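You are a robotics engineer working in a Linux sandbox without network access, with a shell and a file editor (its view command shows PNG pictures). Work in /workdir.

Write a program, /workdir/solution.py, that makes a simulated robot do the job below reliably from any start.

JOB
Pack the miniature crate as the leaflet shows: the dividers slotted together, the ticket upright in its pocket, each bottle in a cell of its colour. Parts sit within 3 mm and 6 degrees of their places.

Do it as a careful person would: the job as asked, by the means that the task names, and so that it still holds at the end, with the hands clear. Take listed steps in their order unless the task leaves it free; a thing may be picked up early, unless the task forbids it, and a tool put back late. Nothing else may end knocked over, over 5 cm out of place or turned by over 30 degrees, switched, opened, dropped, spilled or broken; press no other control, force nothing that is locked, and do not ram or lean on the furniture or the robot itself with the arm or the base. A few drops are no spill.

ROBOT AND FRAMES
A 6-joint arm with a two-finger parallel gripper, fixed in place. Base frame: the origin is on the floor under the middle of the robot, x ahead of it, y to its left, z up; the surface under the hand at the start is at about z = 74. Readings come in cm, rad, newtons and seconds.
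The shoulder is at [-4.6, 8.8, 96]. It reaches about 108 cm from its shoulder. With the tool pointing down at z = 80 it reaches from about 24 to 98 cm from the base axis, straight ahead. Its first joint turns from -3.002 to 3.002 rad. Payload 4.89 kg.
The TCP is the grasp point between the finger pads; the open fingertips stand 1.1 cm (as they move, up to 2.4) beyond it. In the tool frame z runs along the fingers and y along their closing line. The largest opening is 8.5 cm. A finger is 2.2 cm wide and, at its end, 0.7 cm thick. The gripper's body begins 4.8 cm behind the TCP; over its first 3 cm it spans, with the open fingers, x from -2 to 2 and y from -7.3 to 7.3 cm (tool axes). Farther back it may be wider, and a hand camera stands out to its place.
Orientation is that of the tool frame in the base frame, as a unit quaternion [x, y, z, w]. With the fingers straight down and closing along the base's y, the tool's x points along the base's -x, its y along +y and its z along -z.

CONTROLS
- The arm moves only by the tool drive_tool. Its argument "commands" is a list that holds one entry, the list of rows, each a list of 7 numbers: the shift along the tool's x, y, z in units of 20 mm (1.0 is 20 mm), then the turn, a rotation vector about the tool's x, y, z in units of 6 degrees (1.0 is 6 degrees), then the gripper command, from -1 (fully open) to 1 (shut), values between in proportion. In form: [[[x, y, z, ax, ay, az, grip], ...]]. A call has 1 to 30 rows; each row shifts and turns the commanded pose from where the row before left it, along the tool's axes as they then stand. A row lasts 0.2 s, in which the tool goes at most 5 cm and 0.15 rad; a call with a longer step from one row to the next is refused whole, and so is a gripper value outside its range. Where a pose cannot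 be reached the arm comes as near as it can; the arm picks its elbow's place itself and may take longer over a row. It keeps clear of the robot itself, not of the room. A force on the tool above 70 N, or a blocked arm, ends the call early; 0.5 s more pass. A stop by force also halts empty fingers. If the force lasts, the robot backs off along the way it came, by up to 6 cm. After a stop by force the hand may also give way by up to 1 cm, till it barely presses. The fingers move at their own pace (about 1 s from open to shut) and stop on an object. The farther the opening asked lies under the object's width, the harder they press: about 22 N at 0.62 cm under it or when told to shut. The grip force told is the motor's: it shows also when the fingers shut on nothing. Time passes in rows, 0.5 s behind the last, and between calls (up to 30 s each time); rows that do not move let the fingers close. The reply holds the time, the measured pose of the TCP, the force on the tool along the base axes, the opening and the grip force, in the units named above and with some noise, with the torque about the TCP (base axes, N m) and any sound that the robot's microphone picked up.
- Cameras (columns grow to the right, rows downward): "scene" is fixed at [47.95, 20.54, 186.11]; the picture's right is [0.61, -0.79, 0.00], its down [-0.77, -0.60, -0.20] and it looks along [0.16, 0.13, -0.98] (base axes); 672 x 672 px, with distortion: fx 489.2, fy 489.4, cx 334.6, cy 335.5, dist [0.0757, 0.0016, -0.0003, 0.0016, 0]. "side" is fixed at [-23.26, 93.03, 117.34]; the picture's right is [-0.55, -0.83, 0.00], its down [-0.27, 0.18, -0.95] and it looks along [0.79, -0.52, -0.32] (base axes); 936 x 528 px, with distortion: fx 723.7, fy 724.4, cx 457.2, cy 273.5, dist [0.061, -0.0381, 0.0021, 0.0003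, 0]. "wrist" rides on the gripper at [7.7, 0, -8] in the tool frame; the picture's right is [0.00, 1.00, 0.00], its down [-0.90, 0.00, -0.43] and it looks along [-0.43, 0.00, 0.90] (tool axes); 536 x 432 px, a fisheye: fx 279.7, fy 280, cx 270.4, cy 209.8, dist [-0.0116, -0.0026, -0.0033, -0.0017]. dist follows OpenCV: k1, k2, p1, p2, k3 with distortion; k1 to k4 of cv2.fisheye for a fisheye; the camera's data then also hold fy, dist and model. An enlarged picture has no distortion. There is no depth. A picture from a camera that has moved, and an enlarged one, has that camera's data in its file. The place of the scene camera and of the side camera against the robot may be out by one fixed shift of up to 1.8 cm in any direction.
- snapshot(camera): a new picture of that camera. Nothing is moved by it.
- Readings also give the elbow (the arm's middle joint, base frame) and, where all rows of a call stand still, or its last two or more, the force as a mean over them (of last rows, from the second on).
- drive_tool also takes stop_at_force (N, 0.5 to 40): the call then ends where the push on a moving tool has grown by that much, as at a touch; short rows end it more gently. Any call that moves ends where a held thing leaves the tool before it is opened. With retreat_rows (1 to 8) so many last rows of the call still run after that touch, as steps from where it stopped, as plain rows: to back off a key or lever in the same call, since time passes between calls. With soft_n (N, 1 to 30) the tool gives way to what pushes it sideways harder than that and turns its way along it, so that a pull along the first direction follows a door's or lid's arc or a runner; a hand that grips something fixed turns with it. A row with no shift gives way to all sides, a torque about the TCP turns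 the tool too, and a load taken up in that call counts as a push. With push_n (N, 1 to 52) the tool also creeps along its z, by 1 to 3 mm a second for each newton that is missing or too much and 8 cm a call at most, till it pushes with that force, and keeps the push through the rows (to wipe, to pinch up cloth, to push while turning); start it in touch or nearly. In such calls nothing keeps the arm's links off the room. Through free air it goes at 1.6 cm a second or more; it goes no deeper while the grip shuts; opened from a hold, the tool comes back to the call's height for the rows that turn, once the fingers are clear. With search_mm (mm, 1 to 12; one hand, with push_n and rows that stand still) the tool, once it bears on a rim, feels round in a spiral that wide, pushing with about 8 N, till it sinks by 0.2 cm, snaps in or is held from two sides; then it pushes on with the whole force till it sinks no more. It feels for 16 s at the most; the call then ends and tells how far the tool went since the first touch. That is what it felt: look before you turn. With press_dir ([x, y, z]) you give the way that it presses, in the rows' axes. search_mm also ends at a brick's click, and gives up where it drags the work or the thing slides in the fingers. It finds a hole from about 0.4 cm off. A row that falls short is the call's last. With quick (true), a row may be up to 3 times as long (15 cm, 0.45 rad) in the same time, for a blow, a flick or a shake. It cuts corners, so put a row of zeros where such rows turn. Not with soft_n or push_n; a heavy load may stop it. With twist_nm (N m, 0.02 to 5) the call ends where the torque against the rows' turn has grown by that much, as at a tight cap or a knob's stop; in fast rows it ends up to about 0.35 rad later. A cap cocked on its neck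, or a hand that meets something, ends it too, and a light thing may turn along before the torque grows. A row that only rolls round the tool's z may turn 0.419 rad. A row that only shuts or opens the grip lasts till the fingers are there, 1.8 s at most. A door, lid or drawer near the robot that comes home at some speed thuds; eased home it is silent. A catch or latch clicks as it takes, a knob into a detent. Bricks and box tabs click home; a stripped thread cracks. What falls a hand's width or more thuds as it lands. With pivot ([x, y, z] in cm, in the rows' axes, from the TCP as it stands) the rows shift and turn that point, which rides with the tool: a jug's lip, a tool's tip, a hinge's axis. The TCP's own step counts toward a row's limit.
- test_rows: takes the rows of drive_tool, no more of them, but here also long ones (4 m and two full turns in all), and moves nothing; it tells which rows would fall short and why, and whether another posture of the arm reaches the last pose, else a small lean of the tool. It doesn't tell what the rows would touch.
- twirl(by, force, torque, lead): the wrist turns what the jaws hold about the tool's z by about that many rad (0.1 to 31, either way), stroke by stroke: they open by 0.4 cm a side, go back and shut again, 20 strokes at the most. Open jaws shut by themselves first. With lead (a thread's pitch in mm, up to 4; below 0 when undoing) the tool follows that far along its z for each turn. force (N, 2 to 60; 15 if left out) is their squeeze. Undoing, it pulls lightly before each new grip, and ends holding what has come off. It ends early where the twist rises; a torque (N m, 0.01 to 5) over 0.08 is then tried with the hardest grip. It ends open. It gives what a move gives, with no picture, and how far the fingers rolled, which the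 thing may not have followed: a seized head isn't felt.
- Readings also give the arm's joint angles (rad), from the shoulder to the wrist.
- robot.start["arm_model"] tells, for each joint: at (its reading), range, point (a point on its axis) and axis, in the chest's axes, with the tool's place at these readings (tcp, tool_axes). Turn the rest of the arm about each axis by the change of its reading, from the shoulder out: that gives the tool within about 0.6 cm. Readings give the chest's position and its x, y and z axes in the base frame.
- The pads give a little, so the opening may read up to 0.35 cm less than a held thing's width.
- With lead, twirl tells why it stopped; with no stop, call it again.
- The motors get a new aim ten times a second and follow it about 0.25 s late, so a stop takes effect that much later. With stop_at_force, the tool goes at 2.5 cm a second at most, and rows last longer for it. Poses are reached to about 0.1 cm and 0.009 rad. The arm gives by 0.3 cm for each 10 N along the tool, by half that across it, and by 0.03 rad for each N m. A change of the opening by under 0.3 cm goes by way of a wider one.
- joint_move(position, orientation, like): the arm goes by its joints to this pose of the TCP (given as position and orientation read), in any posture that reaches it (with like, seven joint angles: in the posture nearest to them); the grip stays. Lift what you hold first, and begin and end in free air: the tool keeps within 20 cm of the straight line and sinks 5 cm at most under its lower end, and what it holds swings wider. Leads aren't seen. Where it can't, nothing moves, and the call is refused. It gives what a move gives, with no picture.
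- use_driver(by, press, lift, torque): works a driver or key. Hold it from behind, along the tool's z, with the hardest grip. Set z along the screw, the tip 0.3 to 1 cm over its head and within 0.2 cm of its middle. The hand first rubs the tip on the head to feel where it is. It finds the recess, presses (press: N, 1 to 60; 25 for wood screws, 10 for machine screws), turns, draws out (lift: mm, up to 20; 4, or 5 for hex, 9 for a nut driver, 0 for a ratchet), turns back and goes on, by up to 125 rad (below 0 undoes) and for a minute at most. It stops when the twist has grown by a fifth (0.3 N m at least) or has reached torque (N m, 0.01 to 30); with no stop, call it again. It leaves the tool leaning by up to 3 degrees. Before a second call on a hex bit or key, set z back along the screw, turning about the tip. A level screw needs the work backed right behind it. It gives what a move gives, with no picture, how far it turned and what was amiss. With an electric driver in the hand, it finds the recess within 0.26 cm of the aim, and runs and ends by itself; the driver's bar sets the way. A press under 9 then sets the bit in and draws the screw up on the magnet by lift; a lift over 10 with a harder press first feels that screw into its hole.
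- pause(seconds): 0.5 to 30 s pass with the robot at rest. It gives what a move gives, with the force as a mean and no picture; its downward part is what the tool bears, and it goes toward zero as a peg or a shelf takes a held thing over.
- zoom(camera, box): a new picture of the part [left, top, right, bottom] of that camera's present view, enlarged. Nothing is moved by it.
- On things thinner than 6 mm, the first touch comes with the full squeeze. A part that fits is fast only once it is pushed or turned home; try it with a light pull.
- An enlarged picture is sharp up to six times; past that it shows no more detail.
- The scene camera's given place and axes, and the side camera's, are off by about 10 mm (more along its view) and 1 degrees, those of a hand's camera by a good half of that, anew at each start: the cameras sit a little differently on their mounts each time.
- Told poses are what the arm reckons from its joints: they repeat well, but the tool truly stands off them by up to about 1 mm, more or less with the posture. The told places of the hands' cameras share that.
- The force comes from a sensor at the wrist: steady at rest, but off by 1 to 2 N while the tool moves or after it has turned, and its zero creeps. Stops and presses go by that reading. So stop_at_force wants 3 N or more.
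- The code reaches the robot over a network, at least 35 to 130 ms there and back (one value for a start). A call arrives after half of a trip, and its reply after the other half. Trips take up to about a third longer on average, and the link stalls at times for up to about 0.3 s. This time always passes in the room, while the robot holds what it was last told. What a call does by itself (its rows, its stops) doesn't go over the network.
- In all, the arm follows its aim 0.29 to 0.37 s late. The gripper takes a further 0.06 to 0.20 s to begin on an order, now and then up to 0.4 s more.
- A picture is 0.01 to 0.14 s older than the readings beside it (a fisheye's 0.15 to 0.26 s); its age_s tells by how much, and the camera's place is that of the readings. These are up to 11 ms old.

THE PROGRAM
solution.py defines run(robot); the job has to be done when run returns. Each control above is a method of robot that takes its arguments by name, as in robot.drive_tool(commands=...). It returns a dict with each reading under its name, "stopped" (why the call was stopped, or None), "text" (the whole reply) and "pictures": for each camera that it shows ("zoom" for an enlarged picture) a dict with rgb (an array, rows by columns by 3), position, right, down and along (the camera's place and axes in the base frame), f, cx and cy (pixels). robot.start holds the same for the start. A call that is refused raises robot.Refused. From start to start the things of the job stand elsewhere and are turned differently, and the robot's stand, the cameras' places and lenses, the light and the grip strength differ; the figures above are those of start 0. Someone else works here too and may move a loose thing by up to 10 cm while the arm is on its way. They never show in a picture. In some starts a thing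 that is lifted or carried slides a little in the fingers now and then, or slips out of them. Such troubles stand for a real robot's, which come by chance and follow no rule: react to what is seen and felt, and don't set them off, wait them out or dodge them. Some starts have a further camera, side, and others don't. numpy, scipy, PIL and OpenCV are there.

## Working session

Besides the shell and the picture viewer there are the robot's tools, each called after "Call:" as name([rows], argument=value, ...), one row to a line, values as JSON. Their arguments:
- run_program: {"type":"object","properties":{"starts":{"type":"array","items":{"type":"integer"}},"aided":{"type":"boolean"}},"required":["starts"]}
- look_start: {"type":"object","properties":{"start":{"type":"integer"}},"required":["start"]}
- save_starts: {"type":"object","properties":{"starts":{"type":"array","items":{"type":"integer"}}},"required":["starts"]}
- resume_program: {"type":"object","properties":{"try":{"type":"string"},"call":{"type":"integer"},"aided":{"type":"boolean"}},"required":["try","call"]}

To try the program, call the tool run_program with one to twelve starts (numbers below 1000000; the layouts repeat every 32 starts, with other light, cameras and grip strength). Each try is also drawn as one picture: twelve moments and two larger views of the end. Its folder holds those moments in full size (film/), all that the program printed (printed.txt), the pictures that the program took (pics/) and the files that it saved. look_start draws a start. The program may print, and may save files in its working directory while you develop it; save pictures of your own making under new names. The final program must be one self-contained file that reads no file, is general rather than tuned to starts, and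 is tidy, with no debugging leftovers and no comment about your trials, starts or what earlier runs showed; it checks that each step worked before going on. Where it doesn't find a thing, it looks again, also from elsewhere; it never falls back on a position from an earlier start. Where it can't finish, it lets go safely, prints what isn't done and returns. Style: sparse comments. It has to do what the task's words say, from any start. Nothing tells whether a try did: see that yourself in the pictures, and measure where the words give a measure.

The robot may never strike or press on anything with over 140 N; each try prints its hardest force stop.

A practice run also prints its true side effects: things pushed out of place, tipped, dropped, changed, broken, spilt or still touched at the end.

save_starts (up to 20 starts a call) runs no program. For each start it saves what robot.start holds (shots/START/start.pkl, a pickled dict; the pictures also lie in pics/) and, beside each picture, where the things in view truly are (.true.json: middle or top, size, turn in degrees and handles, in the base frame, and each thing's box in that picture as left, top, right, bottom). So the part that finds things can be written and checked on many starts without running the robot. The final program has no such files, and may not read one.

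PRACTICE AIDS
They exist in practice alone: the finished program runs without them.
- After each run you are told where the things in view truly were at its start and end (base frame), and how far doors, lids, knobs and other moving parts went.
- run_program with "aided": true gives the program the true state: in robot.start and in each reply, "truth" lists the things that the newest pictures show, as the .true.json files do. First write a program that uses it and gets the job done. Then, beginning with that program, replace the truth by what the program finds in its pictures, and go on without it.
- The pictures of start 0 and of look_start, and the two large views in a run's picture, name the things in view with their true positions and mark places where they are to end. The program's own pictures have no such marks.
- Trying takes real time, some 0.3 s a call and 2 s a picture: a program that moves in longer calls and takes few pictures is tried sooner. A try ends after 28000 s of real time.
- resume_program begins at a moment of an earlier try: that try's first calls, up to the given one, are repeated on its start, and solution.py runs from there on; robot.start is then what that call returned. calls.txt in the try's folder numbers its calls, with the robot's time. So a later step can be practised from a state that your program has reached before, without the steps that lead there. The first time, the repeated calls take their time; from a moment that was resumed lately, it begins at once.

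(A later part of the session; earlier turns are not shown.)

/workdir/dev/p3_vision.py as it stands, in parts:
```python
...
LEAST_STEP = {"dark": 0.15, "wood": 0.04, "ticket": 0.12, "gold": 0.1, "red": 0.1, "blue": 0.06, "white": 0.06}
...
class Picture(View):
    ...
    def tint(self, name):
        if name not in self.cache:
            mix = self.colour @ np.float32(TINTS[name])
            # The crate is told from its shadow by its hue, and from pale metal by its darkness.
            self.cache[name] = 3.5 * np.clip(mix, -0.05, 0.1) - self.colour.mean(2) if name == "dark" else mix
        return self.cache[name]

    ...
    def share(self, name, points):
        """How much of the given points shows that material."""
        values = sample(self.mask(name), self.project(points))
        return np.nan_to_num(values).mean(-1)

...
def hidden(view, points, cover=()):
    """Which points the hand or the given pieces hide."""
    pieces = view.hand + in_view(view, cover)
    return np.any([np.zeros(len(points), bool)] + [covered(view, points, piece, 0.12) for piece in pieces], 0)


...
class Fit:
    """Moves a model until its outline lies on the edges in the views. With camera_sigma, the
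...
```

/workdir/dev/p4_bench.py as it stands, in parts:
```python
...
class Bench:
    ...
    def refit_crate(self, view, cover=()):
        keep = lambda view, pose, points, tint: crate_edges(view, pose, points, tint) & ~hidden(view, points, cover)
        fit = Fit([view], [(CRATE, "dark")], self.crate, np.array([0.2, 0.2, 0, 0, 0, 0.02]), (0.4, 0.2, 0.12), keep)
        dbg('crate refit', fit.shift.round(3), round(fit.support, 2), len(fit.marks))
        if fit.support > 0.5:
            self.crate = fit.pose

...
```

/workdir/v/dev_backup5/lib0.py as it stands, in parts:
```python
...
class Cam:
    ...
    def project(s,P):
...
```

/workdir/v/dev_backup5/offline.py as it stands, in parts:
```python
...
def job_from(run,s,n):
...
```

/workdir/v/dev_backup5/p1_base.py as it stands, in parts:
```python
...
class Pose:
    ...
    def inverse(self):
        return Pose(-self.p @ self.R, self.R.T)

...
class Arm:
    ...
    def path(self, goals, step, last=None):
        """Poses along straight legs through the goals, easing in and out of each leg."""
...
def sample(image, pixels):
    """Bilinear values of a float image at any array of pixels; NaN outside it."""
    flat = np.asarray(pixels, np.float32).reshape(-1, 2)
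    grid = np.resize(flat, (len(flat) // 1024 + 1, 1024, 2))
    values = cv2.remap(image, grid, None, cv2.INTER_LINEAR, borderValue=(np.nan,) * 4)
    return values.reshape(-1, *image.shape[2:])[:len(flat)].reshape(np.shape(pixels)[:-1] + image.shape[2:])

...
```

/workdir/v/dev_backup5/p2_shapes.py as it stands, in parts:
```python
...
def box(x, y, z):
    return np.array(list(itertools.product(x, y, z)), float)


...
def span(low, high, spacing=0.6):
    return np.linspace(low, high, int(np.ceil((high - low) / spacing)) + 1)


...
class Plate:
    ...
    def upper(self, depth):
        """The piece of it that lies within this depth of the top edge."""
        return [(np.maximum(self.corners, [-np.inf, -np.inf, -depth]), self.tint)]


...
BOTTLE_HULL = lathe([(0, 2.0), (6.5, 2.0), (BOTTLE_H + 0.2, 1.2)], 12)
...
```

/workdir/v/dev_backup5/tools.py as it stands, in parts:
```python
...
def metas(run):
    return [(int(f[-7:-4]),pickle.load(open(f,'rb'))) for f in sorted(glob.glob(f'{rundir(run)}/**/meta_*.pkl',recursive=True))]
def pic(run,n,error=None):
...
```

```bash
cd /workdir/dev; cat p5_job.py
```

```text
# Handling

class Hands(Bench):
    def take(self, thing, grip, opening, width):
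        """From above the thing: straddles it, grips it and checks that it is as wide as it should be."""
        arm, grasp = self.arm, thing.pose * grip
        above = self.kin.eased(grasp.shifted(3.6 * UP))
        if np.linalg.norm(turn_of(arm.aim.R.T @ above.R)) > 0.35 or flat_distance(arm.aim.p, above.p) > 2.5:
            self.travel(above, rest=0)
        arm.opening = opening
        arm.move(above, step=2.5, rest=1)
        blocked = arm.move(grasp, step=0.5, touch=6) and arm.pose.p[2] > grasp.p[2] + 0.3
        if blocked or abs(arm.fingers(0) - width) > 0.12 + 0.1 * width:
            arm.fingers(opening)
            arm.move(above, step=1.5)
            raise Mishap(f"the fingers missed the {thing.name}")
        self.hold(thing, arm.pose.inverse() * thing.pose, 0.35 * width)

    def hold(self, thing, held, least_width):
        self.load, self.held, self.source = thing, held, thing.pose
        self.arm.least_width = least_width

    def bring(self, pose, **options):
        """Moves the held thing to a pose."""
        return self.arm.move(pose * self.held.inverse(), **options)

    def gap(self, seat):
        return (self.arm.pose * self.held).p[2] - seat.p[2]

    def let_go(self, opening, way=UP):
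        self.load.pose = self.arm.pose * self.held
        self.load = self.held = None
        self.arm.fingers(opening)
        self.arm.move(self.kin.eased(self.arm.aim.shifted(4 * way)), step=1.5, free=False)

    def lower_onto(self, pose):
        """Carries the held thing to a pose and lowers it till it bears on what is there."""
        self.travel(pose * self.held.inverse(), rest=0)
        self.bring(pose.shifted(3 * UP), step=1.5)
        self.bring(pose.shifted(-1.2 * UP), step=0.2, touch=5)

    def passable(self, poses, opening, obstacles, margin=0.2):
        """Whether the hand can come down to the first of the poses and go through them all."""
        poses = [*poses[::-1], *(self.kin.eased(poses[0].shifted(rise * UP)) for rise in (2, 4, 7))]
        return self.kin.reaches(*poses) and all(self.room(pose, opening, obstacles) > margin for pose in poses)

    def free_place(self, opening, *choices):
        """A pose for the held thing, from the first choice of poses that fits a bare spot of the table with room for the hand."""
        self.arm.move(self.aloft(self.arm.aim), step=1.5)
        view, obstacles = self.look("scene"), self.obstacles()
        spots = sorted(self.front(box(span(-24, 24, 3), span(-21, 9, 3), (0,))), key=lambda spot: flat_distance(spot, self.front([0, -15, 0])))
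        roll = self.kin.solve(self.arm.aim)[1]
        for poses, margin, spot in itertools.product(choices, (4.0, 2.0), spots):
            options = [pose.shifted(spot) for pose in poses]
            for pose in sorted(options, key=lambda pose: abs(self.kin.solve(pose * self.held.inverse())[1] - roll)):
                hand, shadow = pose * self.held.inverse(), pose(self.load.skin[::3]) * [1, 1, 0]
                if (view.share("table", shadow + TABLE * UP) > 0.95 and cdist(shadow, obstacles * [1, 1, 0]).min() > margin
                        and self.kin.reaches(hand) and self.passable([hand.shifted(UP)], opening, obstacles, 1.05)):
                    return pose
        raise Trouble("there is no free place on the table")

    def set_down(self, *choices):
        thing, opening = self.load, self.arm.width + 1.4
        place = self.free_place(opening, *choices)
        self.lower_onto(place)
        self.let_go(opening, -self.arm.aim.R[:, 2])
        thing.pose = place

    def put_back(self):
        thing = self.load
        self.lower_onto(self.source)
        self.let_go(self.arm.width + 0.9)
        thing.pose = self.source

    def note_drop(self):
        if isinstance(self.load, Part):
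            self.load.pose = (self.arm.pose * self.held).at(TABLE + 6)
        else:
            self.dropped = self.load
        self.load = self.held = None


STEEP, FLAT, PINCH_LEAN = 0.6, 0.99, 0.3


def edge_grip(x, depth, flip, lean):
    """A grip across a plate's thickness, in its frame, with the fingertips that deep below the top edge."""
    R = tool(flip, lean)
    return Pose(np.array([x, 0, 1.1 * abs(np.sin(lean)) - depth]) - fingertip(0) * R[:, 2], R)


def flat_pose(plate, middle, yaw):
    """A plate lying flat, its top edge towards yaw."""
    return Pose(middle, rot((yaw + np.pi / 2) * UP) @ rot([np.pi / 2, 0, 0])) * Pose(-plate.middle)


class Fallen(Hands):
    """Gets a plate that leans or lies back into the fingers. Where a finger fits under its top edge it is hooked
    there; a flat one is first laid over a ledge, and one that allows neither is pushed to where it does."""

    def locate_plate(self, part):
        plate = part.plate
        self.tag = 'fallen'

        def known():
            wood = [self.rack(RACK)] + [other.pose(other.plate.corners) for other in self.parts if other is not part]
            return [bottle.pose(BOTTLE_HULL) for bottle in self.bottles] + wood * (plate is not TICKET)

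        sightings = (find_patch(view, stray_map(view, plate, known() + [self.leaflet(LEAFLET_SKIN)]), self.crate, 5)
                     for view in self.lookouts())
        for attempt, centre in enumerate(itertools.chain([part.pose(plate.middle)], sightings)):
            views = []
            for yaw in self.rack.yaw + 0.3 + 0.6 * attempt + np.arange(4 * (centre is not None)) * np.pi / 2:
                if self.view_from(at_height(centre, TABLE + 26) - 13.5 * heading(yaw), yaw, 0.1):
                    views.append(self.look(points=at_height(centre, TABLE) + lathe([(0, 14), (7, 14)])))
                    self.notice_bottles(views[-1])
            if len(views) < 2:
                continue
            if flat_distance(centre, self.rack.p) < 20 and not self.refit_rack(views):
                self.locate_rack()
                self.refit_rack(views)
            pose = find_plate(views, plate, centre, known())
            if pose:
                dbg('NOTE found', plate.name, self.rack.inverse()(pose(plate.middle)).round(1), 'slope', np.degrees(np.arcsin(pose.R[2, 2])).round(), 'roll', pose.R[2, 0].round(2))
                self.log_truth(plate.name, pose(plate.middle))
                part.pose = flat_pose(plate, pose(plate.middle), bearing(pose.R[:, 2])) if pose.R[2, 1] > 0.9993 else pose
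                self.refit_rack(views, [pose(plate.corners)])
                return
        raise Trouble(f"the {part.name} was not found")

    def plan_hook(self, plate, pose, obstacles):
        """How far the plate has to be raised, the opening, the grip and the hand's way: under the top edge,
        then up until shutting the fingers lays the plate along the pads."""
        end = plate.length / 2 - 1.2
        raised = lambda angle: pose * Pose(plate.foot, rot([-angle, 0, 0])) * Pose(-plate.foot)
        options = itertools.product(np.radians([0, 15, 30, 38, 45, 52]), (0, -end, end), (0, -0.3, 0.3), (2.1, 1.6), (0, np.pi))
        for rise, x, lean, depth, flip in sorted(options, key=lambda o: o[0] + 0.1 * abs(o[1]) + abs(o[2]) - 0.5 * o[3]):
            R = raised(rise).R
            if R[2, 2] < 0.5 or R[2, 1] < -0.1:
                continue
            opening = max(1.5, 0.5 + (0.8 + depth * np.sin(rise)) / np.cos(rise))
            grip, play = edge_grip(x, depth, flip, lean), (opening - plate.thickness) / 2
            way = [Pose(pose.p, R) * grip.shifted([0, play - 0.5, back]) for back in (depth + 1.5, 1.5, 0)]
            for angle in np.linspace(0, max(0, rise - play / plate.height), 4) if rise else ():
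                way.append(Pose(raised(angle).p, R) * grip.shifted([0, play, 0]))
            if self.passable(way, opening, obstacles):
                dbg('hook plan rise', np.degrees(rise).round(), 'x', x, 'lean', lean, 'depth', depth, 'opening', round(opening, 1))
                return rise + abs(lean) - depth, opening, grip, way
        return None

    def hook(self, part, edge):
        """Takes the plate by its top edge or its foot, given as a pose in the plate's frame; False if there is no room."""
        arm, plate = self.arm, part.plate
        plan = self.plan_hook(plate, part.pose * edge, self.obstacles(part))
        if not plan:
            return False
        _, opening, grip, way = plan
        dbg('NOTE hook')
        self.travel(way[0], rest=0)
        arm.opening = opening
        arm.move(way[0], step=1.5, rest=3)
        if not arm.move(way[2], step=0.4, touch=6):
            arm.move(*way[2:], step=0.4, touch=8)
            if 0.4 * plate.thickness < arm.fingers(0) < plate.thickness + 0.2:
                self.hold(part, (edge * grip).inverse(), 0.35 * plate.thickness)
                return True
            arm.fingers(opening)
        arm.move(arm.aim * Pose([0, 0, -3.5]), step=1.0)
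        raise Mishap(f"the fingers missed the fallen {part.name}")

    def lay_down(self):
        """Lays the held plate on the table, as flat as the grip allows."""
        dbg('NOTE lay down')
        tilted = Pose(np.zeros(3), rot([np.pi / 2 + 0.8 * (self.held.R[2, 2] > 0.5), 0, 0]))
        self.set_down([standing(0, 0, 0.15, yaw) * tilted for yaw in self.crate.yaw + np.arange(12) * np.pi / 6])

    def pinches(self, plate, pose, obstacles):
        """The grips across a low plate's narrow way, with the corners of the fingertips, that the hand has room for."""
        crosswise = plate.length < plate.height
        if pose.R[2, 1] < (0.7 if crosswise else FLAT):
            return {}
        along = np.array([0, 0, 1.0] if crosswise else [0.2 * plate.length, 0, 0])
        middle = plate.middle + [0, 1.1 * np.sin(PINCH_LEAN) - plate.thickness / 2, 0]
        turns = [rot([-np.pi / 2, 0, 0]) @ tool(flip + crosswise * np.pi / 2, lean) for lean in (-PINCH_LEAN, PINCH_LEAN) for flip in (0, np.pi)]
        grips = [Pose(middle + side * along - fingertip(plate.narrow) * R[:, 2], R) for side in (0, 1, -1) for R in turns]
        return {i: grip for i, grip in enumerate(grips)
                if self.passable([(pose * grip).shifted(0.3 * UP)], plate.narrow + 0.9, obstacles, 0.1)}

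    def ledges(self, plate, obstacles):
        """Poses in which the plate lies firmly on the rack, the crate or the plates in them, its top edge jutting out."""
        for (base, half), side in itertools.product([(self.rack, RACK_HALF), (self.rack, (SHORT.length / 2, RACK_HALF[1])),
                                                     (self.rack, (LONG.length / 2, RACK_HALF[1])), (self.crate, CRATE_HALF)], range(4)):
            edge = base * standing(0, 0, 0, side * np.pi / 2)
            for along in (0, 2, -2, 4, -4, 6, -6, 8, -8)[:9 if base is self.rack and side % 2 == 0 else 1]:
                middle = edge([half[side % 2] + 2.0 - plate.height / 2, along, 0])
                out, aside, z = Pose(middle, edge.R).inverse()(obstacles).T
                beyond = np.maximum(abs(out) - plate.height / 2, abs(aside) - plate.length / 2)
                top = z[beyond < 0.4].max(initial=0)
                bearing_points = np.float32(np.c_[out, aside][(beyond < -0.15) & (z > top - 0.12)])
                foot = bearing_points[bearing_points[:, 0] < 0.9 - plate.height / 2, 1]
                if (len(foot) and foot.min() < -1 and foot.max() > 1
                        and cv2.pointPolygonTest(cv2.convexHull(bearing_points), (0, 0), True) > 0.45):
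                    yield flat_pose(plate, middle + (top + plate.thickness / 2) * UP, edge.yaw)

    def lay_on_ledge(self, part):
        arm, plate, obstacles = self.arm, part.plate, self.obstacles(part)
        grips = self.pinches(plate, part.pose, obstacles)
        if not grips:
            return False
        options = []
        for ledge in self.ledges(plate, obstacles):
            shared = grips.keys() & self.pinches(plate, ledge, obstacles).keys()
            plan = shared and self.plan_hook(plate, ledge, obstacles)
            if plan:
                options.append((plan[0], grips[min(shared)], ledge))
        if not options:
            raise Trouble(f"there is no ledge from which to take the fallen {part.name}")
        _, grip, ledge = min(options, key=lambda option: option[0])
        dbg('NOTE pinch; ledge', self.rack.inverse()(ledge(plate.middle)).round(1), self.crate.inverse()(ledge(plate.middle)).round(1))
        grasp, opening = part.pose * grip, plate.narrow + 0.9
        self.travel(grasp, rest=0)
        arm.opening = opening
        arm.move(grasp.shifted(1.2 * UP), step=1.5, rest=3)
        if arm.move(grasp.shifted(-0.6 * UP), step=0.15, touch=6):
            arm.move(arm.aim.shifted((fingertip(opening) - fingertip(plate.narrow)) * grasp.R[:, 2] - 0.06 * UP), rest=1, free=False)
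        if arm.fingers(plate.narrow - 0.7) < plate.narrow - 0.35:
            arm.fingers(opening)
            raise Mishap(f"the fingers missed the fallen {part.name}")
        self.hold(part, arm.pose.inverse() * part.pose, plate.narrow - 0.45)
        arm.move(arm.aim.shifted(UP), step=0.4, free=False)
        self.lower_onto(ledge)
        self.let_go(opening)
        return True

    def strokes(self, plate, pose):
        """Pushes of the shut fingertips, against the end of a leaning plate or on the face of a flat one:
        where they start, how far they go and where the plate ends."""
        lowest = pose(plate.corners)[:, 2].min()
        if pose.R[2, 1] < FLAT:
            for length, side in itertools.product((2, 3.3, 4.3, 5.4, 16), (1, -1)):
                way = side * unit(at_height(pose.R[:, 0], 0))
                spot = pose(plate.middle - 0.14 * plate.height * np.sign(pose.R[2, 2]) * UP) - (plate.length / 2 + 1.9) * way
                yield at_height(spot, max(lowest + 0.3, spot[2] - 0.7)), (length + 0.55) * way, pose.shifted(length * way)
        ways = [heading(pose.yaw + turn) for turn in np.arange(16) * np.pi / 8] if pose.R[2, 1] > 0.96 else []
        flat = flat_pose(plate, at_height(pose(plate.middle), lowest + 0.2), bearing(pose.R[:, 2]))
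        for length, way in itertools.product((2.5, 4, 6, 9, 12, 16), sorted(ways, key=lambda way: way @ (pose.p - self.kin.foot))):
            if way @ pose.R[:, 1] > -0.02:
                yield pose(plate.middle), length * way, flat.shifted(length * way)

    def plan_shove(self, plate, pose, obstacles):
        """The shortest stroke after which the plate can be taken, or else a long one that gets it clear."""
        higher = obstacles[obstacles[:, 2] > pose(plate.corners)[:, 2].min() + 0.4]
        gap = lambda there: cdist(there(plate.skin[::2]), higher).min()
        takeable = lambda end: self.plan_hook(plate, end, obstacles) if end.R[2, 2] > STEEP else self.pinches(plate, end, obstacles)
        for far, (spot, stroke, end) in itertools.product((False, True), self.strokes(plate, pose)):
            length = np.linalg.norm(stroke)
            if (length > 15) == far and (far or takeable(end)):
                shares = span(0, 1, 2.0 / length)
                if min(gap(pose.shifted(share * stroke)) for share in shares) < min(0.5, gap(pose) - 0.3):
                    continue
                for yaw in pose.yaw + np.array([1, -1, 0, 2]) * np.pi / 2:
                    tips = [spot + share * stroke for share in shares]
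                    R = max((self.kin.eased(Pose(tip + 3 * UP, tool(yaw))).R for tip in tips), key=lambda R: R[2, 2])
                    way = [Pose(tip - fingertip(0) * R[:, 2], R) for tip in tips]
                    if self.passable([at.shifted(0.8 * UP) for at in way], 0, obstacles, 0.1):
                        return way, end
        return None

    def shove(self, part):
        arm, plan = self.arm, self.plan_shove(part.plate, part.pose, self.obstacles(part))
        if not plan:
            raise Trouble(f"the fallen {part.name} cannot be taken")
        way, end = plan
        on_face = flat_distance(way[0]([0, 0, fingertip(0)]), part.pose(part.plate.middle)) < 1
        dbg('NOTE shove on_face', on_face, (way[-1].p - way[0].p).round(1))
        self.travel(way[0], rest=0)
        arm.opening = 0
        arm.move(way[0].shifted(2.5 * UP), step=1.0, rest=3)
        if arm.move(way[0].shifted(-0.6 * UP * on_face), step=0.25, touch=6) and not on_face:
            arm.move(arm.aim.shifted(0.15 * UP), rest=1)
        arm.move(arm.aim.shifted(way[-1].p - way[0].p), step=0.4, rest=2, **({"push": 4} if on_face else {"touch": 8}))
        arm.move(self.kin.eased(arm.aim.shifted(4 * UP)), step=1.0)
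        part.pose = end


class Plates(Fallen):
    def plate_grips(self, plate):
        """Grips on the top edge in the plate's frame, each with a cost that is least for the firmest."""
        depths = (2.1,) if plate is TICKET else (3.0, 2.2, 1.5)
        for lean in np.radians([0, -10, 10, -20, 20, -30, -40, -50]):
            for depth, flip in itertools.product(depths, (0, np.pi)):
                slant = (depth - 1.1 * abs(np.sin(lean))) * np.tan(lean) * (0.5 if plate is LONG else 1)
                x = np.cos(flip) * (1.55 if plate is TICKET else slant)
                yield abs(lean) + 0.1 * (lean > 0) - 0.15 * depth, edge_grip(x, depth, flip, lean)

    def plan_plate(self, part):
        """The best grip and seat (a divider fits either way round) that are within reach and clear of all else."""
        obstacles = self.obstacles(part)
        seats = [part.seat] if part.plate is TICKET and part.place == "rack" else [part.seat, part.seat * HALF_TURN]
        roll = self.kin.solve(self.arm.aim)[1]
        options = []
        for (cost, grip), seat, tilt in itertools.product(self.plate_grips(part.plate), seats, (0, 0.07, -0.07, 0.14, -0.14, 0.24, -0.24)):
            tilted = Pose([0, 0, -1], rot([tilt, 0, 0])) * Pose([0, 0, 1]) * grip
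            a, b = part.pose * tilted, self.crate * seat * grip
            if self.kin.reaches(a, a.shifted(1.5 * UP), b, b.shifted(9 * UP)):
                turns = abs(self.kin.solve(a)[1] - self.kin.solve(b)[1]) + 0.5 * abs(self.kin.solve(a)[1] - roll)
                options.append((cost + 8 * abs(tilt) + 0.03 * turns, grip, tilted, seat))
        for _, grip, tilted, seat in sorted(options, key=lambda option: option[0]):
            if min(self.room(part.pose * tilted, 2.0, obstacles), self.room(self.crate * seat * grip, 1.2, obstacles)) > 0.12:
                dbg('plan', part.name, grip.p.round(2), 'lean', np.degrees(np.arccos(-grip.R[2, 2])).round(), 'tilt', turn_of(grip.R.T @ tilted.R).round(2))
                return grip, tilted, seat
        raise Trouble(f"the {part.name} is out of reach")

    def see_standing(self, part):
        """Looks at a plate from above and corrects its pose; tells whether it stands there."""
        plate = part.plate
        self.arm.opening = 6.0
        self.travel(part.pose * self.plan_plate(part)[1])
        self.tag = plate.name + ' hover'
        view = self.look(points=part.pose(plate.corners * [1 + 3.5 / plate.length, 15, 1]))
        showing = plate.upper(plate.height - (RACK_TOP - RACK_FLOOR) * (plate is TICKET))
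        fit = Fit([view], showing, part.pose, np.array([1.0, 0.6, 0.03, 0.02, 0, 0.04]), (1.0, 0.8, 0.6, 0.3, 0.15), in_sight)
        dbg('plate', plate.name, np.round(fit.shift, 3), round(fit.support, 2), np.round(fit.pose.p, 2), np.degrees(fit.pose.yaw))
        self.log_truth(plate.name, fit.pose([0, 0, -plate.height / 2]))
        if fit.support > 0.55:
            part.pose = standing(*fit.pose([0, 0, -plate.height + 1])[:2], part.pose.p[2], fit.pose.yaw)
        return fit.support > 0.55

    def pick_plate(self, part):
        """Takes the plate, wherever it is, and returns the way round in which it is to sit in the crate."""
        if self.load and self.held.R[2, 2] < -0.5:
            return self.regrip(part)
        if self.load:
            self.lay_down()
        if part.place == "rack" and not self.see_standing(part):
            self.locate_rack()
            if not self.see_standing(part):
                part.place = "loose"
        for _ in range(8 * (part.place == "loose")):
            self.locate_plate(part)
            if part.pose.R[2, 2] > 0.997:
                break
            if self.hook(part, Pose(np.zeros(3))):
                return self.regrip(part)
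            if self.lay_on_ledge(part):
                continue
            if self.hook(part, part.plate.upturned):
                self.lay_down()
            else:
                self.shove(part)
        if part.pose.R[2, 2] <= 0.997:
            raise Mishap(f"the {part.name} stays out of reach")
        grip, tilted, seat = self.plan_plate(part)
        part.place = "loose"
        self.take(part, tilted, 2.0, part.plate.thickness)
        self.held = grip.inverse()
        self.arm.move(self.kin.eased(self.arm.aim.shifted(2.0 * UP)), step=0.7, free=False)
        return seat

    def regrip(self, part):
        """Stands the held plate on the table between the loosened fingers, which levels it, and grips it anew."""
        arm, plate = self.arm, part.plate
        place = self.free_place(1.0, [standing(0, 0, plate.height, yaw) for yaw in self.crate.yaw + np.arange(8) * np.pi / 4])
        self.lower_onto(place)
        dbg('NOTE regrip', round(self.gap(place), 2))
        part.pose = place
        grip, _, seat = self.plan_plate(part)
        if (place * grip).R[:, 1] @ arm.pose.R[:, 1] < 0:
            part.pose = place * HALF_TURN
        self.load = self.held = None
        arm.fingers(plate.thickness + 0.45)
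        arm.move(part.pose * grip, step=0.5, rest=2)
        if arm.fingers(0) < 0.4 * plate.thickness:
            raise Mishap(f"the fingers lost the {part.name}")
        self.hold(part, grip.inverse(), 0.35 * plate.thickness)
        return seat

    def check_held_plate(self, seat, slack):
        """One picture of the held plate and the crate together, so that the camera's errors cancel."""
        plate = self.load.plate
        pose = self.aloft(seat * self.held.inverse())
        eye = pose(HAND_CAMERA)
        end = min(((pose * self.held)([side * plate.length / 2, 0, -plate.height]) for side in (-1, 1)), key=lambda p: flat_distance(p, eye))
        backdrop = eye + (end - eye) * (TABLE + 3.4 - eye[2]) / (end[2] - eye[2])
        wanted = np.clip(self.crate.inverse()(eye + seat.p - backdrop)[:2], 3 - CRATE_HALF, CRATE_HALF - 3)
        self.travel(pose.shifted((self.crate([*wanted, 0]) - eye) * [1, 1, 0]))
        expected = self.arm.pose * self.held
        self.tag = plate.name + ' check'
        view = self.look(points=np.r_[self.crate(CRATE * [1.1, 1.15, 1]), expected(plate.corners * [1.1, 1, 0.5])])
        wood = [part.pose(part.plate.corners) for part in self.parts if part.place == "crate" and plate is not TICKET]
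        fit = Fit([view], plate.upper(plate.height), expected, np.array([slack, 0.05, 0.2, 0.01, 0.003, 0.01]),
                  (4 * slack, 0.3, 0.15, 0.1), lambda view, pose, points, tint: ~hidden(view, points, wood))
        dbg('held', plate.name, fit.shift.round(3), round(fit.support, 2))
        self.log_truth(plate.name, fit.pose([0, 0, -plate.height / 2]))
        if fit.support > 0.5:
            self.held = self.held.nudged(fit.shift * [1, 1, 0, 1, 0, 1])
        self.refit_crate(view, [fit.pose(plate.corners)])

    def feel(self, seat, zero):
        """The force on the held plate in the seat's axes, and its moment about the middle of the lower edge."""
        force, torque = np.split(self.arm.wrench - zero, 2)
        middle = (self.arm.pose * self.held)([0, 0, -self.load.plate.height])
        return force @ seat.R, (torque + np.cross(self.arm.pose.p - middle, force)) @ seat.R[:, 1]

    def feel_way_in(self, seat, top, mouth, inside):
        """Lowers the plate in small steps, giving way wherever it catches. top, mouth and inside are heights over the
        seat: where it is free, where it can first catch, and where it is guided. Returns the corrected seat or None."""
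        arm, plate, height = self.arm, self.load.plate, mouth + 0.5
        self.bring(seat.shifted(top * UP), step=1.5, rest=2)
        if self.bring(seat.shifted(height * UP), step=0.14, touch=3):
            height = self.gap(seat) + 0.5
        self.bring(seat.shifted(height * UP), rest=3, free=False)
        zero, offset, catches, guesses = arm.wrench, np.zeros(3), 0, 0
        while height > inside:
            height -= 0.14
            self.bring(seat * Pose(offset + height * UP), rest=2, free=False)
            force, moment = self.feel(seat, zero)
            dbg('   feel', round(height, 2), offset.round(2), force.round(1), round(moment, 1), (seat.inverse() * arm.pose * self.held).p.round(2))
            if force[2] < 2.4:
                if np.linalg.norm(force) < 0.8:
                    arm.trust_reading()
                    zero = 0.7 * zero + 0.3 * arm.wrench
                offset[:2] += 0.025 * np.sign(force[:2]) * np.maximum(abs(force[:2]) - 0.8, 0)
                continue
            catches += 1
            if catches > 10 or abs(offset).max() > 0.7:
                return None
            height = self.gap(seat) + 0.28
            self.bring(seat * Pose(offset + height * UP), rest=1, free=False)
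            cue = np.array([force[0] + moment / (plate.length / 2) * (plate is not TICKET), force[1]]) / force[2]
            if (abs(cue) > (0.5, 0.4)).any():
                offset[:2] += 0.09 * np.sign(cue) * (abs(cue) > (0.5, 0.4))
            else:
                guesses += 1
                side = np.sign(moment + 1e-3) if guesses == 1 else -side
                offset[int(plate is not TICKET)] = side * 0.13 * ((guesses + 1) // 2)
            self.bring(seat * Pose(offset + height * UP), rest=1)
        return seat * Pose(offset)

    def insert_plate(self, seat):
        """Tells whether the held plate went home."""
        plate = self.load.plate
        if plate is TICKET:
            outward, below_rim = -self.crate.R[:, 1], RIM - POCKET_FLOOR - 0.3
            past_rim = seat.shifted(0.3 * outward + below_rim * UP)
            self.bring(past_rim.shifted(3.5 * UP), step=1.5, rest=1)
            if self.bring(past_rim, step=0.25, touch=4):
                return False
            seat = self.feel_way_in(seat.shifted(0.04 * outward), below_rim, POCKET_TOP - POCKET_FLOOR, 1.3)
        else:
            mouth = (RIM if plate is LONG else GRID_TOP - 0.2) - FLOOR
            seat = self.feel_way_in(seat, mouth + 3.0, mouth, RIM - FLOOR - 0.9)
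        for force in (6, 14) if seat else ():
            self.bring(seat.shifted(-0.15 * UP), step=0.3, touch=force)
            dbg('gap', self.gap(seat))
            if self.gap(seat) < 0.8:
                break
        return bool(seat) and self.gap(seat) < (1.2 if plate is TICKET else 2.5)

    def seated(self, part, view):
        seat, plate = self.crate * part.seat, part.plate
        cover = [bottle.pose(BOTTLE_HULL) for bottle in self.packed.values()]
        top_edge = lambda view, pose, points, tint: (pose.inverse()(points)[:, 2] > -0.1) & ~hidden(view, points, cover)
        fit = Fit([view], plate.upper(0.5), seat, np.array([0.1, 0.15, 0.3, 0, 0.04, 0.01]), (0.4, 0.2, 0.1), top_edge)
        shows = max(view.share(plate.tint, fit.pose(box(span(0.3, plate.length - 0.3) - plate.length / 2, (0,), (z,)))) for z in (0, -0.5))
        dbg('seated', part.name, fit.shift.round(3), round(fit.support, 2), round(shows, 2))
        self.log_truth(part.name, seat([0, 0, -part.plate.height / 2]))
        return shows > 0.7 and fit.support > 0.3 and abs(fit.shift[2]) < 0.35 and abs(fit.shift[4]) < 0.05

    def fit_plate(self, part):
        slack = 0.15 if part.place == "rack" else 0.3
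        seat = self.pick_plate(part)
        self.check_held_plate(self.crate * seat, slack)
        if not self.insert_plate(self.crate * seat):
            raise Mishap(f"the {part.name} does not enter")
        self.let_go(1.2)
        self.tag = part.name + ' placed'
        if not any(self.seated(part, self.look_into_crate(turn)) for turn in (0, 1, 2)):
            raise Mishap(f"the {part.name} is not seated")
        part.pose, part.place = self.crate * part.seat, "crate"
```

```bash
cd /workdir/dev; cat p6_job.py; cat /tmp/t5.py; cat offline.py; cat tools.py; cat ev.py
```

```text
class Bottles(Hands):
    def cap_grip(self, yaw, lean):
        R = tool(yaw, lean)
        return Pose(np.array([0, 0, BOTTLE_H - 1.1]) - (fingertip(2 * CAP_R) - 1.0) * R[:, 2], R)

    def best_grip(self, foot, leans, opening, obstacles):
        """The cap grip on a bottle standing here that is in reach, has room and needs the least lean and turn."""
        roll, options = self.kin.solve(self.arm.aim)[1], []
        for lean, yaw in itertools.product(leans, self.crate.yaw + np.arange(24) * np.pi / 12):
            grip = self.cap_grip(yaw, lean)
            pose = Pose(foot) * grip
            if self.kin.reaches(pose, pose.shifted(3 * UP)):
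                options.append((abs(lean) + 0.15 * (lean > 0) + 0.04 * abs(self.kin.solve(pose)[1] - roll), lean, grip))
        best = (np.inf, None, None)
        for cost, lean, grip in sorted(options, key=lambda option: option[0]):
            if cost < best[0]:
                pose = Pose(foot) * grip
                room = min(self.room(self.kin.eased(pose.shifted(rise * UP)), opening, obstacles) for rise in (0, 5))
                if room > 0.05:
                    best = min(best, (cost + 0.5 * max(0, 1 - room) ** 2, lean, grip), key=lambda option: option[0])
        return best[1:]

    def choose_bottle(self, colour):
        wanted = lambda: [bottle for bottle in self.bottles if bottle.colour == colour]
        if not wanted():
            self.survey()
        if not wanted():
            for view in self.lookouts():
                self.notice_bottles(view)
                if wanted():
                    break
            else:
                raise Trouble(f"no {colour} bottle was found")
        return min(wanted(), key=lambda bottle: flat_distance(bottle.middle, self.crate.p) + 30 * bottle.failures)

    def grip_for(self, bottle, opening=3.6):
        leans = np.radians([0, -8, 8, -16, 16, -24, 24, -32, -40, -46, -52])
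        lean, grip = self.best_grip(bottle.pose.p, leans, opening, self.obstacles(bottle))
        if not grip:
            raise Mishap(f"no grip on the {bottle.name} is within reach")
        return lean, grip

    def sight_bottle(self, bottle):
        """Goes above a bottle and finds its exact pose."""
        for _ in range(3):
            expected, upright = bottle.middle, bottle.upright
            if upright:
                self.arm.opening = 6.0
                self.travel(self.aloft(Pose(bottle.pose.p) * self.grip_for(bottle)[1]).shifted(2.5 * UP))
            else:
                self.view_from(expected + 23 * UP, bearing(expected - self.kin.foot) + np.arange(4) * np.pi / 2, -0.2)
            self.tag = 'bottle hover'
            view = self.look(points=at_height(expected, TABLE) + lathe([(0, 9), (10, 7)]))
            if bottle not in self.notice_bottles(view):
                if bottle in self.bottles:
                    self.bottles.remove(bottle)
                self.notice_bottles(self.look())
                raise Mishap(f"the {bottle.name} is not where it was")
            if flat_distance(bottle.middle, expected) < 2 and bottle.upright == upright:
                break
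        sigma = np.array([1, 1, 0, 0, 0, 0] if bottle.upright else [0, 1, 1, 0.2, 0, 0])
        fit = Fit([view], bottle.pieces, bottle.pose, sigma, (0.6, 0.3, 0.15), bottle_edges)
        dbg('fit', round(bottle.score, 2), np.round(fit.shift, 2), round(fit.support, 2), 'moved', (fit.pose([0, 0, 4.9]) - expected).round(1))
        self.log_truth(bottle.colour, fit.pose([0, 0, 4.9]))
        bottle.pose = fit.pose

    def stand_up(self, bottle):
        """Grips a fallen bottle aslant and stands it on a free spot, or else lays it where that can be done."""
        obstacles, yaw = self.obstacles(bottle), bearing(bottle.pose.R[:, 2])
        spots = ((4.6, BOTTLE_R), (3.2, BOTTLE_R), (1.8, BOTTLE_R), (8.9, CAP_R))
        for slant, play, (along, radius), flip in itertools.product(np.radians([45, 52, 38, 30, 15, 0, -15, -30, -45]), (1.7, 0.7), spots, (0, 1)):
            R = tool(yaw + flip * np.pi, slant if flip else -slant)
            depth = min(0.7 * radius, (BOTTLE_R - 0.3 - 1.1 * abs(np.sin(slant))) / np.cos(slant))
            grasp = Pose(bottle.pose([0, 0, along]) - (fingertip(2 * radius) - depth) * R[:, 2], R)
            if self.passable([grasp], 2 * radius + play, obstacles, 0.05):
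                break
        else:
            raise Mishap(f"the fallen {bottle.name} cannot be gripped")
        dbg('NOTE stand up', np.degrees(slant), flip, play, along)
        self.take(bottle, bottle.pose.inverse() * grasp, 2 * radius + play, 2 * radius)
        yaws = self.crate.yaw + np.arange(12) * np.pi / 6
        upright = [standing(0, 0, 0, yaw) for yaw in yaws if slant > 0.5]
        self.set_down(upright, [lying(BOTTLE_R * UP, yaw) for yaw in yaws])

    def clear_crate(self, bottle):
        """Looks for a dropped bottle on and in the crate and, if it is there, takes it to the table."""
        self.tag = 'stray'
        view = self.look_into_crate()
        on_top = [found.pose for found in find_bottles(view, TABLE + GRID_TOP, self.packed_caps())
                  if not found.upright and found.colour == bottle.colour and self.over_crate(found.middle)]
        empty = [Pose(self.crate(foot)) for cell, foot in enumerate(CELLS) if cell not in self.packed]
        inside = [pose for pose in empty if cap_shows(view, pose)]
        dbg('NOTE strays', len(on_top), len(inside))
        if on_top:
            views = [view, self.look_into_crate(1), self.look_into_crate(2)]
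            fit = Fit(views, bottle.pieces, on_top[0], np.array([1, 1, 1, 0.2, 0.2, 0]), (0.8, 0.5, 0.3, 0.15), bottle_edges)
            dbg('NOTE on top', fit.shift.round(2), round(fit.support, 2))
            self.log_truth(bottle.colour, fit.pose([0, 0, 4.9]))
            bottle.pose = fit.pose
            self.stand_up(bottle)
        elif inside:
            bottle.pose = inside[0]
            self.take(bottle, self.grip_for(bottle, 2.7)[1], 2.7, 2 * CAP_R)
            self.set_down([standing(0, 0, 0, yaw) for yaw in np.arange(12) * np.pi / 6])

    def lower_into_cell(self, seat):
        """Tells whether the held bottle went in."""
        self.travel(seat * self.held.inverse(), rest=0)
        for offset in ((0, 0), (0.3, 0), (-0.3, 0), (0, 0.3), (0, -0.3)):
            aim = seat.shifted(self.crate.R[:, :2] @ offset)
            self.bring(aim.shifted((GRID_TOP + 1.6) * UP), step=1.5, rest=2)
            if not self.bring(aim.shifted(4.6 * UP), step=0.25, touch=5):
                self.bring(aim.shifted(-0.15 * UP), step=0.45, touch=6)
            dbg('gap', self.gap(seat))
            if self.gap(seat) < 2.0:
                return True
        return False

    def upright_bottle(self, colour):
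        """A bottle of that colour, seen standing just now."""
        if self.load:
            self.put_back()
        if self.dropped:
            self.clear_crate(self.dropped)
            self.dropped = None
            self.survey()
        bottle = self.choose_bottle(colour)
        bottle.failures += 1
        for _ in range(4):
            self.sight_bottle(bottle)
            if bottle.upright:
                return bottle
            self.stand_up(bottle)
        raise Mishap(f"the {bottle.name} does not stay standing")

    def fill_cell(self, cell, colour):
        arm, bottle = self.arm, self.upright_bottle(colour)
        lean, grip = self.grip_for(bottle)
        foot = self.crate(CELLS[cell])
        _, placing = self.best_grip(foot, [lean], 2.7, self.obstacles(bottle))
        if not placing:
            raise Mishap("the hand has no room at the cell")
        self.take(bottle, grip, 3.6, 2 * CAP_R)
        if not self.lower_into_cell(standing(*foot, bearing(placing.R[:, 1]) - bearing(grip.R[:, 1]))):
            raise Mishap(f"the {bottle.name} does not enter its cell")
        self.dropped = bottle
        self.let_go(2.7)
        bottle.pose = Pose(foot)
        arm.opening = 6.0
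        arm.move(self.kin.eased(arm.aim.shifted(3 * UP)), rest=2)
        self.tag = 'bottle placed'
        if not (cap_shows(self.look(points=self.crate(CRATE * [1.1, 1.2, 1.8])), bottle.pose)
                or any(cap_shows(self.look_into_crate(turn), bottle.pose) for turn in (0, 1))):
            raise Mishap(f"the {bottle.name} is not in its cell")
        self.log_truth(bottle.colour, bottle.middle)
        self.dropped = None
        self.bottles.remove(bottle)
        self.packed[cell] = bottle


class Job(Plates, Bottles):
    def insist(self, step, *things):
        """Makes attempts at a step until one ends without a mishap."""
        for attempt in range(10):
            try:
                if attempt:
                    self.arm.move(self.aloft(self.arm.aim), step=1.5)
                return step(*things)
            except Mishap as mishap:
                print(f"Trying again: {mishap}.")
                dbg('MISHAP', mishap, 'call', self.robot.calls)
                if isinstance(mishap, Slipped):
                    self.note_drop()
        raise Trouble("too many attempts went wrong")

    def audit(self):
        """Looks the crate over and strikes off what is not in its place any more."""
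        self.tag = 'audit'
        views, ticket = [self.look_into_crate(turn) for turn in (0, 1, 2)], self.parts[-1]
        self.packed = {cell: bottle for cell, bottle in self.packed.items() if any(cap_shows(view, bottle.pose) for view in views)}
        if not any(self.seated(ticket, view) for view in views):
            ticket.place = "loose"

    def undone(self):
        names = [f"the {part.name}" for part in self.parts if part.place != "crate"]
        return names + [f"the bottle in row {cell // 4 + 1}, place {cell % 4 + 1}" for cell in range(12) if cell not in self.packed]

    def pack(self):
        self.insist(self.locate_crate)
        plan = self.insist(self.read_plan)
        self.insist(self.locate_rack)
        self.insist(self.survey)
        for _ in range(2):
            for part in self.parts:
                if part.place != "crate":
                    self.insist(self.fit_plate, part)
            for cell, colour in enumerate(plan):
                if cell not in self.packed:
                    self.insist(self.fill_cell, cell, colour)
            self.insist(self.audit)
            if not self.undone():
                return

    def withdraw(self):
        """Puts down whatever is still held and takes the hand up and away."""
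        if self.load:
            self.put_back()
        self.arm.move(self.aloft(self.arm.aim), step=1.5)
        self.arm.opening = FULL_OPEN
        self.travel(self.home)


#D
class Counted:
    def __init__(self, robot):
        self.inner, self.calls, self.last = robot, 0, robot.start
        self.start, self.Refused = robot.start, robot.Refused

    def __getattr__(self, name):
        def call(**options):
            self.calls += 1
            self.last = getattr(self.inner, name)(**options)
            return self.last
        return call
#E


def run(robot):
    #D
    robot = Counted(robot)
    #E
    job = Job(robot)
    for step in (job.pack, lambda: job.insist(job.withdraw)):
        try:
            step()
        except Exception as problem:
            print(f"Stopped: {problem}.")
            #D
            import traceback
            dbg(traceback.format_exc())
            #E
    print(f"Not in place: {', '.join(job.undone())}." if job.undone() else "The crate is packed.")
import sys; sys.path.insert(0,'/workdir/dev')
from offline import *
pos=[];neg=[]
for r,ss in ((24,range(32,40)),(25,range(40,48))):
  for s in ss:
    for n,m in metas((r,s)):
        if m['tag']=='audit' or m['tag'].endswith('r placed'):
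            job=job_from(r,s,n); job.truth=None; v=pic((r,s),n); job.refit_crate(v,[b.pose(BOTTLE_HULL) for b in job.packed.values()])
            if m['tag']=='audit':
                ok=job.seated(job.parts[-1],v); pos.append((ok,LAST[-1][-1]))
            else:
                k=sum(p.place=='crate' for p in job.parts)
                pos.append((job.seated(job.parts[k],v),LAST[-1][-1]))
                for p in job.parts[k+1:]:
                    neg.append((job.seated(p,v),LAST[-1][-1]))
pos=np.array(pos,float);neg=np.array(neg,float)

from tools import *
for f in ('p4_bench','p5_job','p6_job'): exec(open(f'/workdir/dev/{f}.py').read())
QUIET=[True]
def dbg(*a):
    LAST.append(a)
    if not QUIET[0]: print(*a)
LAST=[]
class Fake:
    def __init__(s,start): s.start=start
RUNS={0:13,1:13,2:13,4:13,7:13,8:13,9:13,10:13,3:12,5:12,6:12}
def job_at(s,k):
    job=Job(Fake(pickle.load(open(f'/workdir/shots/{s}/start.pkl','rb'))))
    m=[m for n,m in metas((RUNS[s],s)) if m['tag'].endswith('hover')][0]
    job.crate=job.front=Pose(*m['crate']); job.leaflet=Pose(*m['leaflet'])
    job.bottles=[Bottle(c,Pose(*p)) for c,p in m['bottles']]
    job.set_rack(Pose(*m['rack']))
    for part in job.parts[:k]: part.pose,part.place=job.crate*part.seat,'crate'
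    job.parts[k].place='loose'
    return job
def fallen(job,part,case):
    y=part.slot.p[1]; pl=part.plate; h=pl.height
    def at(footy,footz,sign,slope):
        R=rot([0,0,0 if sign<0 else np.pi])@rot([np.pi/2-slope,0,0])
        return job.rack*Pose([0,footy,footz],R)*Pose([0,0,h])
    if case=='flat+':
        if y+h/2<11.3: return at(y,2.2+pl.thickness/2,1,0)
        return at(11.3,2.35,1,-np.arcsin(2.2/h))
    if case=='lean':
        if pl is TICKET: return at(-11.3,2.3,-1,-np.arcsin(2.2/h))
        return at(y,2.1,-1,np.radians(47))
    if case=='table':
        return at(15 if pl is LONG else -15,pl.thickness/2,1 if pl is LONG else -1,0)
def job_from(run,s,n):
    job=Job(Fake(pickle.load(open(f'/workdir/shots/{s%32}/start.pkl','rb')))); m=meta((run,s),n)
    P=lambda p: None if p is None else Pose(*p)
    job.crate,job.rack,job.leaflet=P(m['crate']),P(m['rack']),P(m['leaflet']); job.front=job.crate
    for part,(place,pose) in zip(job.parts,m['parts']): part.place,part.pose=place,P(pose)
    job.bottles=[Bottle(c,P(p)) for c,p in m['bottles']]
    job.packed={k:Bottle(c,Pose(job.crate(CELLS[k]))) for k,c in m['packed'].items()}
    return job
import pickle,glob,json,os,time,sys
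for f in ('p1_base','p2_shapes','p3_vision'): exec(open(f'/workdir/dev/{f}.py').read())
_idx={}
def dbg(*a): print(*a)
def rundir(n):
    if isinstance(n,tuple): return f'/workdir/runs/{n[0]:03d}_start{n[1]}'
    return glob.glob(f'/workdir/runs/{int(n):03d}_*')[0]
def meta(run,n):
    d=rundir(run); f=glob.glob(f'{d}/**/meta_{n:03d}.pkl',recursive=True)[0]
    return pickle.load(open(f,'rb'))
def metas(run):
    return [(int(f[-7:-4]),pickle.load(open(f,'rb'))) for f in sorted(glob.glob(f'{rundir(run)}/**/meta_*.pkl',recursive=True))]
def pic(run,n,error=None):
    d=rundir(run); m=meta(run,n)
    if d not in _idx:
        c=f'/workdir/v/idx_{os.path.basename(d)}.pkl'
        if not os.path.exists(c):
            pickle.dump({int(cv2.imread(f).astype(np.int64).sum()):f for f in glob.glob(d+'/pics/*.png')},open(c,'wb'))
        _idx[d]=pickle.load(open(c,'rb'))
    p=dict(m['pic']); p['rgb']=cv2.imread(_idx[d][m['sum']])[...,::-1].copy()
    v=Picture(p,m['table'],m['error'] if error is None else error); v.meta=m; v.tool=Pose(*m['tool']); v.crate=Pose(*m['crate']) if m['crate'] else None
    v.hand=[v.tool(p) for p in hand_pieces(m['width'])[:8]] if m['name']=='wrist' else []
    return v
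def maskim(v):
    im=np.zeros_like(v.rgb)+60
    for k,c in dict(table=(120,120,100),dark=(0,0,0),wood=(150,80,30),white=(255,255,255),red=(255,0,0),blue=(0,60,255),gold=(255,170,0),ticket=(150,255,0)).items(): im[v.mask(k)>0]=c
    return im
def sheet(ims,name,cols=4,size=440):
    out=[]
    for im in ims:
        s=size/max(im.shape[:2]); im=cv2.resize(im,None,fx=s,fy=s,interpolation=cv2.INTER_AREA)
        c=np.zeros((size,size,3),np.uint8); c[:im.shape[0],:im.shape[1]]=im[:size,:size]; out.append(c)
    while len(out)%cols: out.append(out[0]*0)
    cv2.imwrite(f'/workdir/v/{name}.png',np.vstack([np.hstack(out[i:i+cols]) for i in range(0,len(out),cols)])[...,::-1])
def draw(v,pts,im=None,col=(0,255,255),r=1):
    im=v.rgb.copy() if im is None else im
    for u in v.project(pts): cv2.circle(im,(int(round(u[0]*8)),int(round(u[1]*8))),r*8,col,-1,cv2.LINE_AA,3)
    return im
def label(im,t):
    im=im.copy(); cv2.putText(im,str(t),(6,24),0,0.7,(255,0,255),2); return im
import sys,glob,re
for d in sorted(glob.glob(f'/workdir/runs/{int(sys.argv[1]):03d}_*')):
    if len(sys.argv)>2 and not any(d.endswith('start'+a) for a in sys.argv[2:]): continue
    print('==',d); L=open(d+'/log.txt').read().split('\n'); last=None; catches=0; t=0
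    for i,l in enumerate(L):
        m=re.search(r' t ([\d.]+)',l)
        if m: t=m[1]
        if l.startswith('   feel'):
            f=re.findall(r'\[([^\]]*)\]',l)
            if float(f[1].split()[2])>=2.4: catches+=1
        m=re.search(r'HELD (.*?) \[([^\]]*)\] tilt (\d+)',l)
        if m and (l.startswith('move') or l.startswith('fingers')):
            p=[float(x) for x in m[2].split()]
            if l.startswith('fingers'): last=(p,t)
            elif last and max(abs(a-b) for a,b in zip(p,last[0]))>0.3: print(i,' slide',m[1],last[0],'->',p,'tilt',m[3],'t',last[1],t); last=(p,t)
        if l.startswith('gap'):
            g=float(l.split()[1])
            if catches or abs(g)>0.3: print(i,' gap %.2f catches %d'%(g,catches))
            catches=0
        if re.match('MISHAP|NOT SEATED|CAP NOT|NOTE',l): print(i,l[:150],'t',t)
        m=re.search(r'F \[([^\]]*)\]',l)
        if m and max(abs(float(x)) for x in m[1].split()[:3])>12: print(i,' force',l[:120])
        m=re.search(r'moved \[([^\]]*)\]',l)
        if m and max(abs(float(x)) for x in m[1].split())>1.5: print(i,l[:120])
    print('  end t',t)
```

```bash
cd /workdir/dev; cat ed.py; cat > /tmp/t6.py <<'EOF'
import sys; sys.path.insert(0,'/workdir/dev')
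from offline import *
def shows(job,part,view):
    seat, plate = job.crate * part.seat, part.plate
    cover = [bottle.pose(BOTTLE_HULL) for bottle in job.packed.values()]
    top_edge = lambda view, pose, points, tint: (pose.inverse()(points)[:, 2] > -0.1) & ~hidden(view, points, cover)
    fit = Fit([view], plate.upper(0.5), seat, np.array([0.1, 0.15, 0.3, 0, 0.04, 0.01]), (0.4, 0.2, 0.1), top_edge)
    out=[]
    for z in (0,-0.5):
        e=fit.pose(box(span(0.3, plate.length - 0.3) - plate.length / 2, (0,), (z,)))
        out.append((np.nan_to_num(sample(view.tint(plate.tint), view.project(e)))>LEAST_STEP[plate.tint]).mean())
        out.append(view.share(plate.tint,e))
    return out+[fit.support,fit.shift[2],fit.shift[4]]
G={}
for r,ss in ((24,range(32,40)),(25,range(40,48))):
  for s in ss:
    for n,m in metas((r,s)):
        if m['tag']=='audit' or m['tag'].endswith('r placed') or m['tag']=='ticket placed':
            job=job_from(r,s,n); job.truth=None; v=pic((r,s),n); job.refit_crate(v,[b.pose(BOTTLE_HULL) for b in job.packed.values()])
            if m['tag']=='audit':
                G.setdefault('audit',[]).append(shows(job,job.parts[-1],v))
            else:
                k=sum(p.place=='crate' for p in job.parts)
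                G.setdefault('pos '+job.parts[k].name,[]).append(shows(job,job.parts[k],v))
                for p in job.parts[k+1:]:
                    G.setdefault('neg '+p.name,[]).append(shows(job,p,v))
for k,a in G.items():
    a=np.array(a); print(k,len(a)); 
    for nm,q in (('min',0),('p10',10),('med',50),('p90',90),('max',100)): print('   ',nm,np.percentile(a,q,axis=0).round(2))
pickle.dump(G,open('/tmp/G.pkl','wb'))
EOF
time python /tmp/t6.py
```

```text
def sub(f, pairs):
    s=open('/workdir/dev/'+f).read()
    for a,b in pairs:
        assert s.count(a)==1,(f,a,s.count(a))
        s=s.replace(a,b)
    open('/workdir/dev/'+f,'w').write(s)
def between(f,a,b,new):
    s=open('/workdir/dev/'+f).read()
    i=s.index(a); j=s.index(b,i) if b else len(s)
    open('/workdir/dev/'+f,'w').write(s[:i]+new+s[j:])
pos long divider 32
    min [ 0.93  0.93  1.    0.98  0.92 -0.13 -0.01]
    p10 [ 0.93  0.93  1.    1.    0.93 -0.12 -0.01]
    med [ 0.93  0.94  1.    1.    0.95 -0.09 -0.  ]
    p90 [ 1.    0.97  1.    1.    0.97 -0.06  0.01]
    max [ 1.    1.    1.    1.    0.97 -0.05  0.01]
neg long divider 16
    min [0. 0. 0. 0. 0. 0. 0.]
    p10 [0. 0. 0. 0. 0. 0. 0.]
    med [0. 0. 0. 0. 0. 0. 0.]
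    p90 [0. 0. 0. 0. 0. 0. 0.]
    max [0. 0. 0. 0. 0. 0. 0.]
neg short divider 144
    min [ 0.    0.    0.    0.    0.   -0.84 -0.04]
    p10 [ 0.05  0.04  0.05  0.05  0.   -0.26 -0.01]
    med [0.14 0.1  0.09 0.09 0.   0.   0.  ]
    p90 [0.14 0.14 0.14 0.13 0.   0.   0.  ]
    max [0.18 0.18 0.18 0.18 0.15 0.   0.04]
neg ticket 80
    min [ 0.    0.    0.    0.    0.   -0.02 -0.01]
    p10 [0. 0. 0. 0. 0. 0. 0.]
    med [0. 0. 0. 0. 0. 0. 0.]
    p90 [0. 0. 0. 0. 0. 0. 0.]
    max [0.   0.   0.   0.   0.   0.25 0.  ]
pos short divider 48
    min [ 1.    1.    1.    1.    0.93 -0.14 -0.02]
    p10 [ 1.    1.    1.    1.    0.94 -0.09 -0.01]
    med [ 1.    1.    1.    1.    0.96 -0.05 -0.01]
    p90 [1.   1.   1.   1.   0.99 0.   0.  ]
    max [1.   1.   1.   1.   1.   0.03 0.01]
pos ticket 16
    min [ 1.    0.    1.    1.    0.73 -0.07 -0.03]
    p10 [ 1.    0.    1.    1.    0.98 -0.04 -0.03]
    med [ 1.    0.01  1.    1.    1.   -0.   -0.01]
    p90 [1.   0.28 1.   1.   1.   0.08 0.01]
    max [1.   0.32 1.   1.   1.   0.16 0.04]
audit 48
    min [ 1.    0.    0.1   0.17  0.85 -0.13 -0.03]
    p10 [ 1.    0.    0.17  0.27  1.   -0.07 -0.02]
    med [ 1.    0.45  0.5   0.6   1.    0.   -0.01]
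    p90 [1.   0.99 1.   1.   1.   0.09 0.02]
    max [1.   1.   1.   1.   1.   0.24 0.03]
real	0m14.615s
user	0m14.278s
sys	0m0.498s
```

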